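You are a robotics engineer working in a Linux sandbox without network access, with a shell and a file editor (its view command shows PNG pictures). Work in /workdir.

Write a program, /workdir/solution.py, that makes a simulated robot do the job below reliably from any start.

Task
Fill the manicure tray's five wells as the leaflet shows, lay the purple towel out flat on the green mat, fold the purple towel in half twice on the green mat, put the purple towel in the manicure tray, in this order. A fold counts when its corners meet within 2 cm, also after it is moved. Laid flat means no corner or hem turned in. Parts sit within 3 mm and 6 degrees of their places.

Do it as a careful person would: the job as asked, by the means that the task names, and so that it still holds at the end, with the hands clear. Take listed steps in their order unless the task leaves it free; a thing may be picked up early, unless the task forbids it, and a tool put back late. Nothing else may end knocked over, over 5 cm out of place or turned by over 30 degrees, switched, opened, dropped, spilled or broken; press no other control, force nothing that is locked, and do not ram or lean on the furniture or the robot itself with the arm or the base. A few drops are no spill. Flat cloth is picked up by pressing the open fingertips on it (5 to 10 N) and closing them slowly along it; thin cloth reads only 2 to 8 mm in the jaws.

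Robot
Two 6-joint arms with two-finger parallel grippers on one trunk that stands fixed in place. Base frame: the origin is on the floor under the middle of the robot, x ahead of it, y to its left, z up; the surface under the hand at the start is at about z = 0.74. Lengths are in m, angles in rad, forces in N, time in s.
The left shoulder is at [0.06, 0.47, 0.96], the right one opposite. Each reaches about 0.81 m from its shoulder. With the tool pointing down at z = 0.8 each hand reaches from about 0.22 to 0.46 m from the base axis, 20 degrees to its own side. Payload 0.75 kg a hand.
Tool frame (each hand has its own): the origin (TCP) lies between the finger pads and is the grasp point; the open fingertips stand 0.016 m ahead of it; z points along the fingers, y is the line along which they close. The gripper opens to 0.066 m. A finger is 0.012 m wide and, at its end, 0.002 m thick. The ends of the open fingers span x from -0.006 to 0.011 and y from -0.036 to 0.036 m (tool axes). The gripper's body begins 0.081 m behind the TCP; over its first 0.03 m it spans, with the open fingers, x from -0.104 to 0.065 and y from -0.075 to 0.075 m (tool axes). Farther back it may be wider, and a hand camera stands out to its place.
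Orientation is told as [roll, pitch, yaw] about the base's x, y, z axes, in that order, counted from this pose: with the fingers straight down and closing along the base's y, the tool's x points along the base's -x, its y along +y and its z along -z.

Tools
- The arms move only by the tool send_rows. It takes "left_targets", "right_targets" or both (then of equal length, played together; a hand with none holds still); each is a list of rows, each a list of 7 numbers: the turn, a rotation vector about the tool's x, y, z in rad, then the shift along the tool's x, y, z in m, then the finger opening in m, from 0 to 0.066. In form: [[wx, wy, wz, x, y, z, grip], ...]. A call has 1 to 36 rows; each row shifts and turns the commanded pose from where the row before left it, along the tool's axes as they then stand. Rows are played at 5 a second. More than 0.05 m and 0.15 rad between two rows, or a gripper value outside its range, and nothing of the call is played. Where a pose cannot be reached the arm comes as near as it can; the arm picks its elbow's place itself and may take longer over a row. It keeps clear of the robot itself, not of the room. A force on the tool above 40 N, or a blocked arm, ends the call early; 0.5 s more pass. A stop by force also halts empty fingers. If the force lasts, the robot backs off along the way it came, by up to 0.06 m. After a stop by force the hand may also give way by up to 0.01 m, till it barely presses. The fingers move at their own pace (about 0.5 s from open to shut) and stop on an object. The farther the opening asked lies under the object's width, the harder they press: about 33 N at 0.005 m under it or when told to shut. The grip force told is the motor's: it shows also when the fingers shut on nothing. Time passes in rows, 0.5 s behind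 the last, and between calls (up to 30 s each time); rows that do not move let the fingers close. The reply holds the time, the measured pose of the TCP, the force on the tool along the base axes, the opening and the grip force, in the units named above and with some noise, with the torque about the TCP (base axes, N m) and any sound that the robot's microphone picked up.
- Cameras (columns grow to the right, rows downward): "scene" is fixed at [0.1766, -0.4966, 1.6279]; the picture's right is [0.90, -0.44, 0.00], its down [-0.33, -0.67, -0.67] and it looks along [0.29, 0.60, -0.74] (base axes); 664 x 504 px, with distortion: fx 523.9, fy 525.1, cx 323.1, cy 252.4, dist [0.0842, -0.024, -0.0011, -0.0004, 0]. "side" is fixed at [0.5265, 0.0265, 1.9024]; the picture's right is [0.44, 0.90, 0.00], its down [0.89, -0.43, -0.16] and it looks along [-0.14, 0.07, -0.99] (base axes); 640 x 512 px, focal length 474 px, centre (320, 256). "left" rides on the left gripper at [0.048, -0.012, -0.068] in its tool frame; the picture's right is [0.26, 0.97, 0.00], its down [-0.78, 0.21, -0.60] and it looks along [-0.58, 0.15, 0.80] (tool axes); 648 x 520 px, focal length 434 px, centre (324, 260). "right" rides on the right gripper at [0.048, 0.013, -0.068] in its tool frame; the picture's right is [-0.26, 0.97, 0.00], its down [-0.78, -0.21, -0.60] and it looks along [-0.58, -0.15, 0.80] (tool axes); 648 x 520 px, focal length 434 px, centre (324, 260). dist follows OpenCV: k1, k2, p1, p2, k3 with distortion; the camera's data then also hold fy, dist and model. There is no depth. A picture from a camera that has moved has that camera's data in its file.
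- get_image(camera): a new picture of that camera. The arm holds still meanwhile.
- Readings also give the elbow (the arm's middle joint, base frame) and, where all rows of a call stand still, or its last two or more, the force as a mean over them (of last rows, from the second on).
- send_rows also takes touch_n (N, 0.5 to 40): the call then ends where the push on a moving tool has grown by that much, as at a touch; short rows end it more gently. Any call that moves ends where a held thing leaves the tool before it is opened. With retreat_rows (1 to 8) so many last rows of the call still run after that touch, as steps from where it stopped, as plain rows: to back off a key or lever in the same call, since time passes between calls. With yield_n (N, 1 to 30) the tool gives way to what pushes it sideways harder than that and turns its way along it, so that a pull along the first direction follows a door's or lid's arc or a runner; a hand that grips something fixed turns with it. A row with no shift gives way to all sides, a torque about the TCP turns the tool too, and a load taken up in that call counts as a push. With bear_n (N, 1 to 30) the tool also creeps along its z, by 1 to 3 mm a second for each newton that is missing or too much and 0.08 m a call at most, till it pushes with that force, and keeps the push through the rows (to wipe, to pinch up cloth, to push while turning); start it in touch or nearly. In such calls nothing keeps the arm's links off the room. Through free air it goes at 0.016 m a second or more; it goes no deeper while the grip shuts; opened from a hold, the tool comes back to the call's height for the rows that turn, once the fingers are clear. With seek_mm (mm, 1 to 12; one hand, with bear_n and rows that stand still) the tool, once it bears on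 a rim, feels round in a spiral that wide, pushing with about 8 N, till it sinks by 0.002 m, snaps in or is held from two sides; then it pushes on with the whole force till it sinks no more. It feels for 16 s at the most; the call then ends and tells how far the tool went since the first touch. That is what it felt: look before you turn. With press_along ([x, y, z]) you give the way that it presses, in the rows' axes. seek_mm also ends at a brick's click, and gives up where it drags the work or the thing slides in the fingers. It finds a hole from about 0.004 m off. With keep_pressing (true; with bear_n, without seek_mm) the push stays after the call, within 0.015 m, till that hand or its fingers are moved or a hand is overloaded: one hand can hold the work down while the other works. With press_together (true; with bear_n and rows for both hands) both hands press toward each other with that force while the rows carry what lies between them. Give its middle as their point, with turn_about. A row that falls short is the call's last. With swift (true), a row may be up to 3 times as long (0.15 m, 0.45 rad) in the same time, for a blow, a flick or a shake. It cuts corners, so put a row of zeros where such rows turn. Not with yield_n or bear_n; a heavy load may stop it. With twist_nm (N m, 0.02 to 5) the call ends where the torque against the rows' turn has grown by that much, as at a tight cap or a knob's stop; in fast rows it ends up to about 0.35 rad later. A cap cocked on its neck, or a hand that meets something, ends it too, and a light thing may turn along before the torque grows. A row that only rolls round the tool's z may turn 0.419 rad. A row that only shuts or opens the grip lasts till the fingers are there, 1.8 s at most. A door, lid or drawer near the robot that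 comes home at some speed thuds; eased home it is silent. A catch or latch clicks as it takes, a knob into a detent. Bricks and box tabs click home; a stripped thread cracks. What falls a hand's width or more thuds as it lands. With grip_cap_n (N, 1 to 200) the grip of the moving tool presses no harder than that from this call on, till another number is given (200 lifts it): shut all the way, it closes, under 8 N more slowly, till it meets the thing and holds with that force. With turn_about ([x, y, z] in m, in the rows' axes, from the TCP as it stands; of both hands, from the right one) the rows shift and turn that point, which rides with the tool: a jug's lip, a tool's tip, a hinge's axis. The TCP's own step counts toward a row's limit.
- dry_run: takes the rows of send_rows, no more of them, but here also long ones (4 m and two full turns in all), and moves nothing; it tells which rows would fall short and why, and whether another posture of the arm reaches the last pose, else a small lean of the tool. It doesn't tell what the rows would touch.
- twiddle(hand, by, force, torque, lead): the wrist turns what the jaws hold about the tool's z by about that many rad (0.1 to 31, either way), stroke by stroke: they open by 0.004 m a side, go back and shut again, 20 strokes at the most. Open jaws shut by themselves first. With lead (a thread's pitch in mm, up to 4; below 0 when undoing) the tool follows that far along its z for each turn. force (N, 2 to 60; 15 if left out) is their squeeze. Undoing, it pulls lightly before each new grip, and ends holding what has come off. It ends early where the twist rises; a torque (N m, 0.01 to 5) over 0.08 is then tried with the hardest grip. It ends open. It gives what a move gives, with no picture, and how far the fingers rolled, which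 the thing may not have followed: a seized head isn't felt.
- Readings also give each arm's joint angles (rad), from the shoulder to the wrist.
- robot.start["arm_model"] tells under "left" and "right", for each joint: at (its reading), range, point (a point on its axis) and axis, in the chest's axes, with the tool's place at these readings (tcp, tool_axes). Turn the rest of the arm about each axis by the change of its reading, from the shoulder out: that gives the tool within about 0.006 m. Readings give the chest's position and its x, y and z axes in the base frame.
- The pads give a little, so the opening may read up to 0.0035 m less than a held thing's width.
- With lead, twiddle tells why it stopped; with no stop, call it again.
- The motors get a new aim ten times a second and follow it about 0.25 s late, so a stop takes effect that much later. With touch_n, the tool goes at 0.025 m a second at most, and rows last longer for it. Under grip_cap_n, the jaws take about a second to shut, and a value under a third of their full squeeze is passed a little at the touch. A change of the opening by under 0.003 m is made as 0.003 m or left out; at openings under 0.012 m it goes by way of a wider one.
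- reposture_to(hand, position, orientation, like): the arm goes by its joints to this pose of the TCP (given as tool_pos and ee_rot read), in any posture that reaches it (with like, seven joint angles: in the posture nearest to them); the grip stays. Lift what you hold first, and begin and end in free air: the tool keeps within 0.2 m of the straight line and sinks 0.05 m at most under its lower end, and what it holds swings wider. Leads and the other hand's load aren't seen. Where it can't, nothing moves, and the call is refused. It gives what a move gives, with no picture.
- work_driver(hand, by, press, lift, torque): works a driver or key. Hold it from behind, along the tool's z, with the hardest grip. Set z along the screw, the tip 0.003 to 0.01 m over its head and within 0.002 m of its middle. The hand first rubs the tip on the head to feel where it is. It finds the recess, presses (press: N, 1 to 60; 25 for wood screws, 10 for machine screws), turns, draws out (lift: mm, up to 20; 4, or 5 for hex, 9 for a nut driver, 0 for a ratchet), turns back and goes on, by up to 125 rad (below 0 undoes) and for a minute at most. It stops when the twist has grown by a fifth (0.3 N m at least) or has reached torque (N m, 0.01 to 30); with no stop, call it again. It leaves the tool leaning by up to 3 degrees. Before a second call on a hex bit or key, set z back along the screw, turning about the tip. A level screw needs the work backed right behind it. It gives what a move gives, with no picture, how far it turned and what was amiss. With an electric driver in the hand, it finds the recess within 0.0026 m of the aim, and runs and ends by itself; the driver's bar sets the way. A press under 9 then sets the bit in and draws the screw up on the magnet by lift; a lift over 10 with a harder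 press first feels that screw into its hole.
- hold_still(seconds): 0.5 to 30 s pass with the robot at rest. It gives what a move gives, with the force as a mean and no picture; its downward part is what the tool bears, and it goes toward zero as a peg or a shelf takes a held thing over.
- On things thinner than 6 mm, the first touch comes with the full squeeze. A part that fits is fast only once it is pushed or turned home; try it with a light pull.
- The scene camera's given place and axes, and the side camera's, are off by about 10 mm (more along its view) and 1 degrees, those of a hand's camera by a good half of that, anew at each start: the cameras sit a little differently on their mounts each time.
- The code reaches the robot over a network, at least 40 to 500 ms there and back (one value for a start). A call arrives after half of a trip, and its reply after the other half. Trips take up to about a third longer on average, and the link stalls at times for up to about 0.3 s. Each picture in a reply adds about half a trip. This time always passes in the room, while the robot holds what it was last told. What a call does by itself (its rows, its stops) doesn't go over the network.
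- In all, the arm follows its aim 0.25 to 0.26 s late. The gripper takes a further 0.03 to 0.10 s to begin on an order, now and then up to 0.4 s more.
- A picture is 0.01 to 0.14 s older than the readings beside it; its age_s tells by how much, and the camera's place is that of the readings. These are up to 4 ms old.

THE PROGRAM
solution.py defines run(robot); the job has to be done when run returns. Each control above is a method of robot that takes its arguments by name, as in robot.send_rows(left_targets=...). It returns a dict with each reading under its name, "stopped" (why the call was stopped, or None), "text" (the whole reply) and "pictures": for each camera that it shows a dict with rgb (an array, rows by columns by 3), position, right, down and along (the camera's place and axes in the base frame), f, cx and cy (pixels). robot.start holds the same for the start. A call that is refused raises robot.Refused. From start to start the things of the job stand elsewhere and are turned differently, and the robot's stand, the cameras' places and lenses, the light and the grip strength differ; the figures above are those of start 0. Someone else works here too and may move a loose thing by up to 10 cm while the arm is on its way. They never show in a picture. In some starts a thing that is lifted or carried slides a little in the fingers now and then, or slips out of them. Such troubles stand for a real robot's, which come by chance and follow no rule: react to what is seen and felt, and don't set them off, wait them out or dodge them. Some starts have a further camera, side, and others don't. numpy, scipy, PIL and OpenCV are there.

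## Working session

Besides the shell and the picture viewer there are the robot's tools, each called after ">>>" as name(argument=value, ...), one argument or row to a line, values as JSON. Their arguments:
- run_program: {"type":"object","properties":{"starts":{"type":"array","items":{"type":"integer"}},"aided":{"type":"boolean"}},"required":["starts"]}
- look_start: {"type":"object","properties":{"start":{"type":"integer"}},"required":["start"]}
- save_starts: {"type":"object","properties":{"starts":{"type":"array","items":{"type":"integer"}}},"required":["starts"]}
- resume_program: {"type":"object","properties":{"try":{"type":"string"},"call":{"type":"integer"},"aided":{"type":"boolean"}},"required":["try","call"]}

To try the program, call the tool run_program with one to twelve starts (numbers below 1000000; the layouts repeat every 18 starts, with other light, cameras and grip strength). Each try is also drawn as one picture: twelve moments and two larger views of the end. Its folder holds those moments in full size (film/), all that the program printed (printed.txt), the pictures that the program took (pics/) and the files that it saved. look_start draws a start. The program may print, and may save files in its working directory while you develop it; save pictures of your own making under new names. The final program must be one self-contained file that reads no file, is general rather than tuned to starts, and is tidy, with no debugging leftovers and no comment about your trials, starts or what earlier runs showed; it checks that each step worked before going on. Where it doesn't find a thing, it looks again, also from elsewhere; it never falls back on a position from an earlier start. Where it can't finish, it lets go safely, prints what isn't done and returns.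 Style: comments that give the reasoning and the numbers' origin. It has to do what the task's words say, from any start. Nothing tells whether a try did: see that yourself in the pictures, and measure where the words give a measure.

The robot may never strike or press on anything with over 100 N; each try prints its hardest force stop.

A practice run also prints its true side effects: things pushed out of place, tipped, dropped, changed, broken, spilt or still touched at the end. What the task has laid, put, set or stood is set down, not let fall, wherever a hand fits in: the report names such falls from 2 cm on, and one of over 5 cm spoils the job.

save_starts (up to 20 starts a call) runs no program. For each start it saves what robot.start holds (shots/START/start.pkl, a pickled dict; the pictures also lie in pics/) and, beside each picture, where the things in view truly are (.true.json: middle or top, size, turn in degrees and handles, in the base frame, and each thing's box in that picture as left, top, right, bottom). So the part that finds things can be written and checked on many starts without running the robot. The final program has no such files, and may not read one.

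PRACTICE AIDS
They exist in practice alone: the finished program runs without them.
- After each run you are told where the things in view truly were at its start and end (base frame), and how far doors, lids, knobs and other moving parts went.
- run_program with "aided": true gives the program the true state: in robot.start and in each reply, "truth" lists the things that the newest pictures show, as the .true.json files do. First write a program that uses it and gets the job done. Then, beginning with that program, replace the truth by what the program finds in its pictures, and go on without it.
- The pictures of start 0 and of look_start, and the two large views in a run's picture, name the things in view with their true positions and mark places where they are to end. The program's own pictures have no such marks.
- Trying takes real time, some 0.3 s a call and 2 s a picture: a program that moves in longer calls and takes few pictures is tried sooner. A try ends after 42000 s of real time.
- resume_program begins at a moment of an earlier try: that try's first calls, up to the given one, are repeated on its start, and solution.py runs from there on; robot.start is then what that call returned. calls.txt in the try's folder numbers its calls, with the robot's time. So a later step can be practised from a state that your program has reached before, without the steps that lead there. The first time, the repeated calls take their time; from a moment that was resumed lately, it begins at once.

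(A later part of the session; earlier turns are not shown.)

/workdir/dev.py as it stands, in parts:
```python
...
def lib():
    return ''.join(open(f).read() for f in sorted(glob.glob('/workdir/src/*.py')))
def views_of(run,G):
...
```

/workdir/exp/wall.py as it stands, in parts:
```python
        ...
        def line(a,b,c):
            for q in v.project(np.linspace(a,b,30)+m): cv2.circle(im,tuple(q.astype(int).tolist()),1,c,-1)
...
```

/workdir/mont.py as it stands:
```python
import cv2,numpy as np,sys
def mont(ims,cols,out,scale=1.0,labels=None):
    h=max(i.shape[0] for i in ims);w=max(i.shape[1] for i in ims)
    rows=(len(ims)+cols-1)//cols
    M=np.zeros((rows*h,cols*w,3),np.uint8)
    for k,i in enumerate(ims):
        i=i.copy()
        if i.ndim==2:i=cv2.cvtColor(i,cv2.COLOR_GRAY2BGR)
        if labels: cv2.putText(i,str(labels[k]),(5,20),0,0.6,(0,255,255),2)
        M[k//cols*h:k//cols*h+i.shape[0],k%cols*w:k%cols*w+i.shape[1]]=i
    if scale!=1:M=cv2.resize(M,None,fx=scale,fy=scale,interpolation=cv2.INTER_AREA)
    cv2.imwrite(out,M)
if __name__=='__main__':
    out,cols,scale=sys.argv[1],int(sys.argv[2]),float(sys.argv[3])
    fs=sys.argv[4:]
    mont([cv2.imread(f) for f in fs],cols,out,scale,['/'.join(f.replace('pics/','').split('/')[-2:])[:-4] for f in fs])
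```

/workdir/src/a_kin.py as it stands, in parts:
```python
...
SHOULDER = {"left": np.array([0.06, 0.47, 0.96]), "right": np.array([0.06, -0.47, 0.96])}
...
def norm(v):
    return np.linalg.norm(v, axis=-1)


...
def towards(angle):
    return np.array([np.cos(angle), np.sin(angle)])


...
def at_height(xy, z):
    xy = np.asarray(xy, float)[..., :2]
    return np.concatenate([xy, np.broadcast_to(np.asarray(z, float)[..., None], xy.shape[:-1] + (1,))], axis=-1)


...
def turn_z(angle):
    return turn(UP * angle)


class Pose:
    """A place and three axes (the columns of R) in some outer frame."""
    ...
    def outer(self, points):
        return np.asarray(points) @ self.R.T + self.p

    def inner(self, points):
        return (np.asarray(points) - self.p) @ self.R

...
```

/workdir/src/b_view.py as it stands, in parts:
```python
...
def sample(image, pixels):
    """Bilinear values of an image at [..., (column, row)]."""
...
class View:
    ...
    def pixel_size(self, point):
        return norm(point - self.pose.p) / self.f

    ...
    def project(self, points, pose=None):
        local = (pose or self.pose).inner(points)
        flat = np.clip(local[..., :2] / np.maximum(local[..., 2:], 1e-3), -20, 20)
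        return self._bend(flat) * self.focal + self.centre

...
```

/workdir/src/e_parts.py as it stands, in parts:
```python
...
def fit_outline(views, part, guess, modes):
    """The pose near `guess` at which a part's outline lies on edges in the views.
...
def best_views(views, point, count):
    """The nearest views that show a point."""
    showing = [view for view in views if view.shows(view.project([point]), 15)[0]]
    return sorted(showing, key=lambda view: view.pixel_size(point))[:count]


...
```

View /workdir/v/m.png

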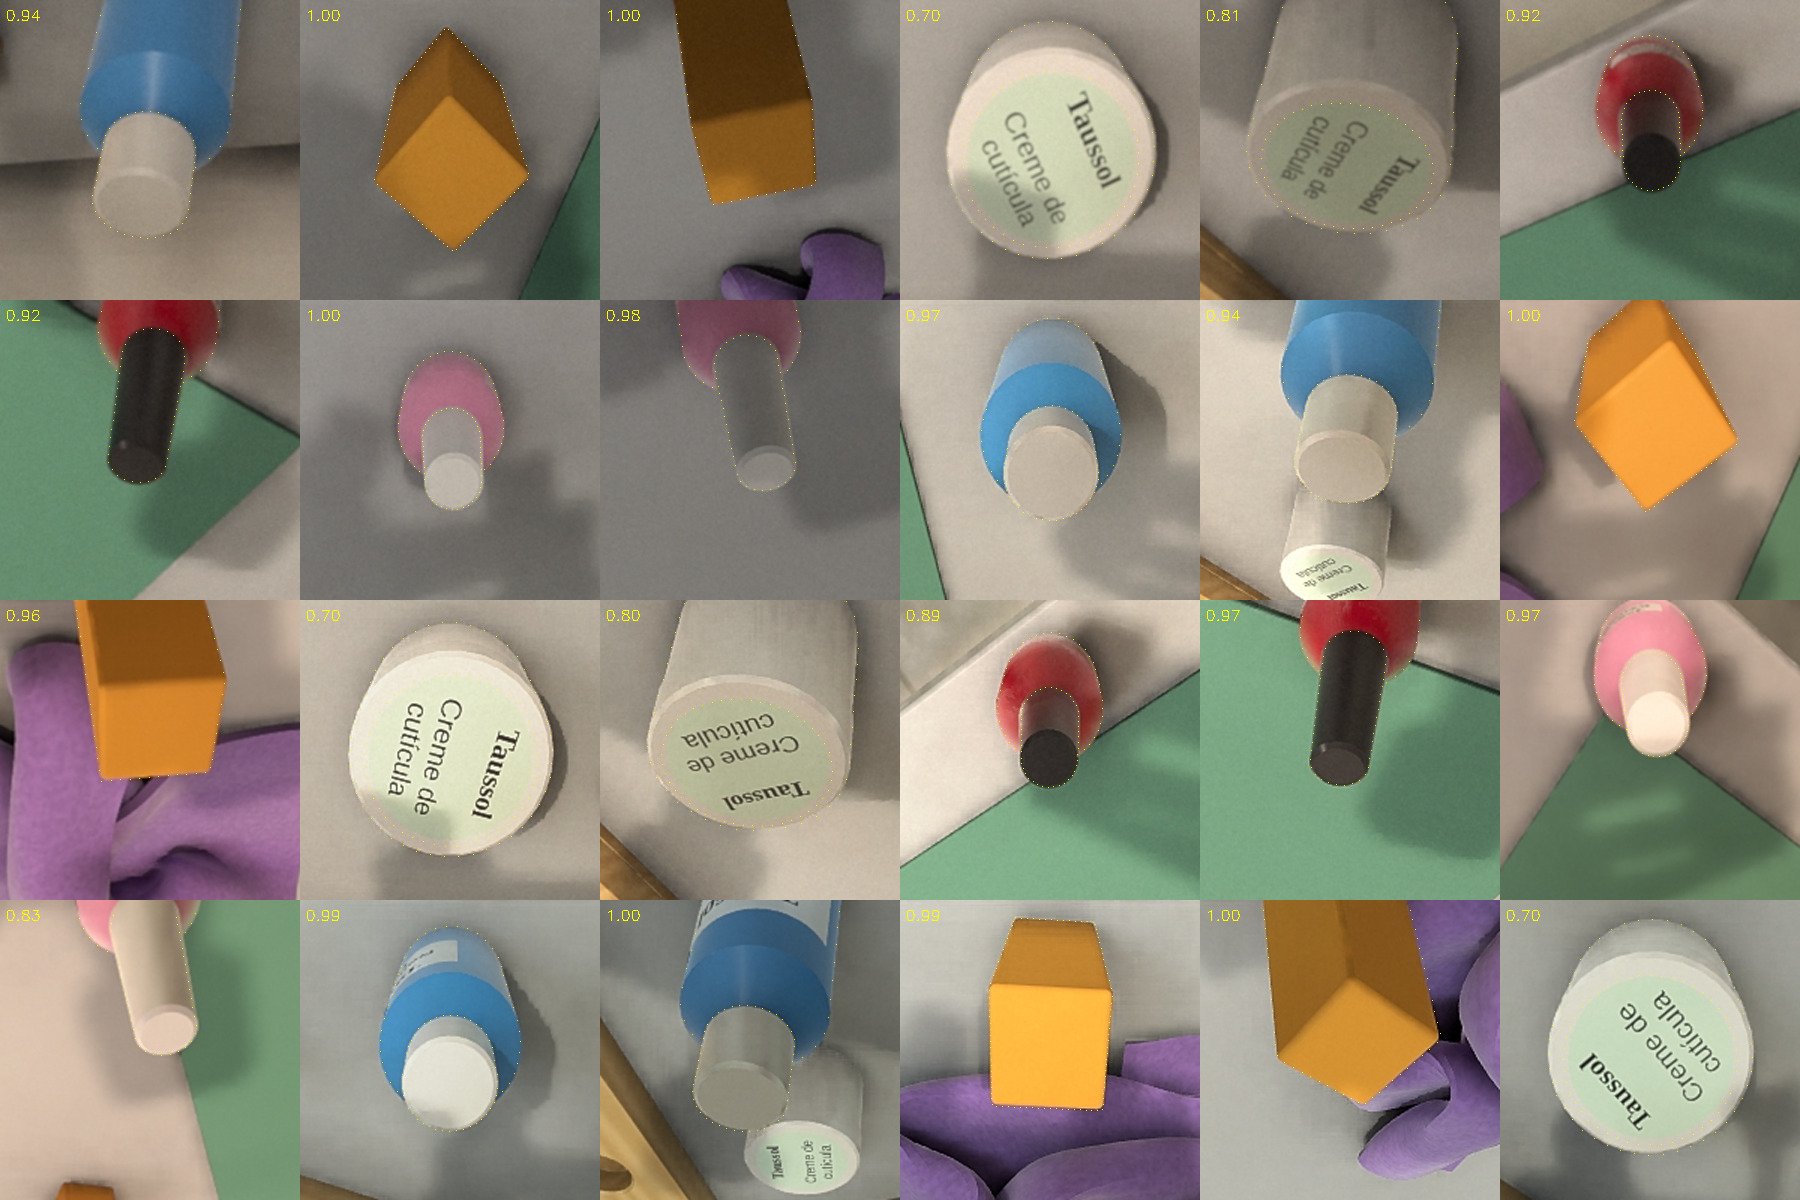

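```bash
cd /workdir && cat > exp/t2.py <<'E'
from dev import *
G={};exec(lib(),G);globals().update(G)
np.set_printoptions(precision=2,suppress=True,linewidth=200)
NM=dict(zip(PARTS,['remover bottle','nail buffer block','cuticle cream jar','red polish bottle','pink polish bottle']))
res={p:[] for p in PARTS};un=[]
for r in ('005_start3','005_start9','005_start15'):
    V=views_of(r,G);P={e['part'][0]:e['part'] for e in V.log if 'part' in e}
    allv=[V[i] for i in range(len(V.log)-31,len(V.log)) if V.log[i]['cam'] in SHOULDER]
    for part in PARTS:
        n=NM[part];T=V.log[-1]['truth'][n];ty=np.radians(T['yaw'])+P[n][2]-np.pi/2
        tp=Pose(at_height(P[n][1],.74),turn_z(ty))
        for v in best_views(allv,tp.outer(part.middle),6)+[v for v in allv if v.e.get('part',[0])[0]==n][1:]:
            M=np.diag([0,0,.02,.002,.002,.00001])[2:]
            p,s=fit_outline([v],part,tp,M)
            if s<.55: continue
            if v.pixel_size(p.p)<.0005:
                pts,nr=rim(v,part,p);px=v.project(p.outer(pts));t=np.arange(-4,4.01,.25)
                c=sample(v.rgb,px[:,None]+t[:,None]*nr[:,None]);g=norm(c[:,4:]-c[:,:-4]);e=t[2:-2][g.argmax(1)]*norm(p.outer(pts)-v.pose.p)/v.f*1000
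                res[part]+=[(round(a[2]*1000/3)*3,round(norm(a[:2])*1000),b) for a,b,gg in zip(pts,e,g.max(1)) if gg>.02]
            if part.label and v.pixel_size(p.p)<.0009:
                A,Z=np.meshgrid(np.radians(np.arange(-120,120,.8)),np.linspace(.07,.01,100) if part is PARTS[0] else np.linspace(.03,.005,100))
                X=at_height(np.moveaxis(towards(A),0,-1)*part.radius,Z);px=v.project(p.outer(X)).astype(np.float32)
                im=cv2.remap(v.bgr,px[...,0],px[...,1],cv2.INTER_CUBIC)
                fac=((p.inner(v.pose.p)-X)[...,:2]*X[...,:2]).sum(-1)>0
                im[~fac]=0
                for a in range(-120,120,10): cv2.line(im,(int((a+120)/.8),0),(int((a+120)/.8),4 if a%30 else 10),(0,255,255))
                if fac[:,60:240].mean()>.25:un.append(im)
for part in PARTS:
    a=np.array(res[part]);print(part.name)
    print('  ',' '.join(f'z{z:.0f}r{rr:.0f}:{np.median(a[(a[:,0]==z)&(a[:,1]==rr),2]):.2f}' for z,rr in np.unique(a[:,:2],axis=0) if ((a[:,0]==z)&(a[:,1]==rr)).sum()>5))
mont(un,6,'v/m.png')
E
python3 - < exp/t2.py
```

```text
remover bottleTraceback (most recent call last):
  File "<stdin>", line 30, in <module>
IndexError: too many indices for array: array is 1-dimensional, but 2 were indexed
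```

View /workdir/v/m.png

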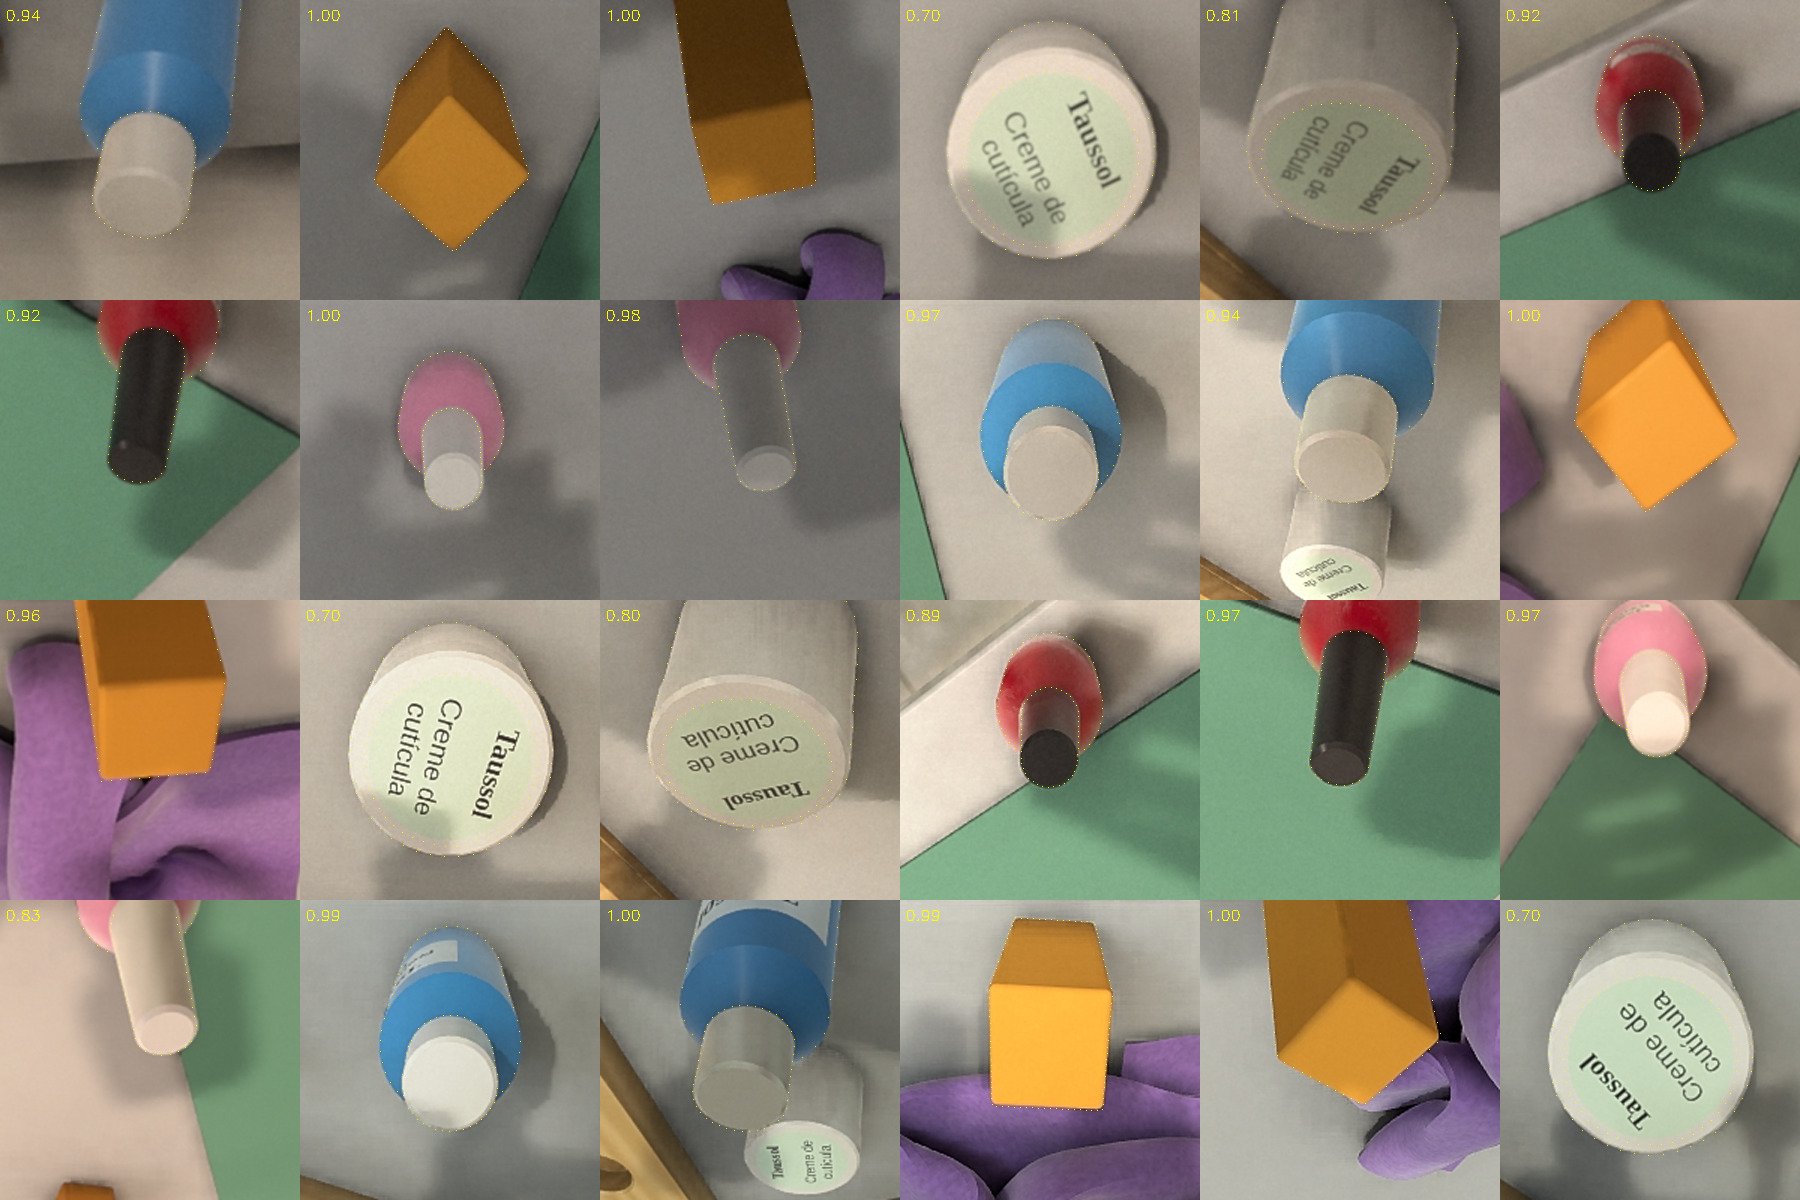

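```bash
cd /workdir && rm -f v/m.png; sed -i 's/<.0005:/<.0007:/' exp/t2.py && python3 - < exp/t2.py
```

```text
remover bottle
   z0r18:-0.42 z57r18:0.10 z69r18:-0.10 z72r18:0.20 z81r10:-0.18 z84r10:0.00 z87r10:-0.05 z90r10:0.00 z93r10:0.00 z96r10:-0.09 z99r10:-0.35
nail buffer
   z0r13:-0.13 z0r14:0.00 z0r15:-0.13 z0r16:0.00 z0r17:-0.14 z0r18:-0.69 z3r18:-0.31 z6r18:-0.52 z9r18:-0.29 z12r18:-0.45 z15r18:-0.45 z18r18:-0.35 z21r18:-0.45 z24r18:-0.28 z27r18:-0.46 z30r18:-0.25 z33r18:-0.38 z36r18:-0.23 z39r18:-0.35 z42r18:-0.36 z45r18:-0.39 z48r18:-0.29 z51r18:-0.44 z54r18:-0.22 z57r18:-0.37 z60r18:-0.28 z63r18:-0.30 z66r18:-0.24 z69r18:-0.23 z72r18:-0.34 z75r18:-0.26 z78r18:-0.30 z81r18:-0.39 z84r18:-0.19 z87r18:-0.65 z90r13:-0.27 z90r14:-0.35 z90r15:-0.35 z90r16:-0.35 z90r17:-0.65 z90r18:-0.62
cream jar
   z0r22:-0.15 z3r22:-0.30 z9r22:-0.40 z12r22:-0.19 z15r22:-0.29 z18r22:-0.22 z24r22:0.09 z27r22:0.19 z30r22:0.27 z33r22:0.13 z36r22:0.16 z39r19:0.48 z39r21:-0.76 z39r22:-0.36
red polish
   z0r14:-0.86 z15r14:-0.35 z18r14:-0.48 z21r14:-0.42 z24r14:0.00 z27r14:0.00 z30r14:0.00 z33r12:-0.83 z36r7:0.29 z39r7:0.05 z42r7:0.19 z45r7:0.19 z48r7:0.09 z51r7:0.09 z54r7:0.09 z57r7:-0.04 z60r7:-0.18 z63r7:-0.10 z66r6:-0.13 z69r6:0.00
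pink polish
   z0r14:-0.06 z12r14:0.46 z18r14:0.31 z24r14:0.31 z27r14:0.00 z30r14:0.15 z33r12:-0.72 z36r7:0.61 z39r7:0.60 z42r7:0.38 z45r7:0.38 z48r7:0.28 z51r7:0.36 z54r7:0.18 z57r7:0.14 z60r7:0.27 z63r7:0.17 z66r6:0.09 z69r6:0.00
```

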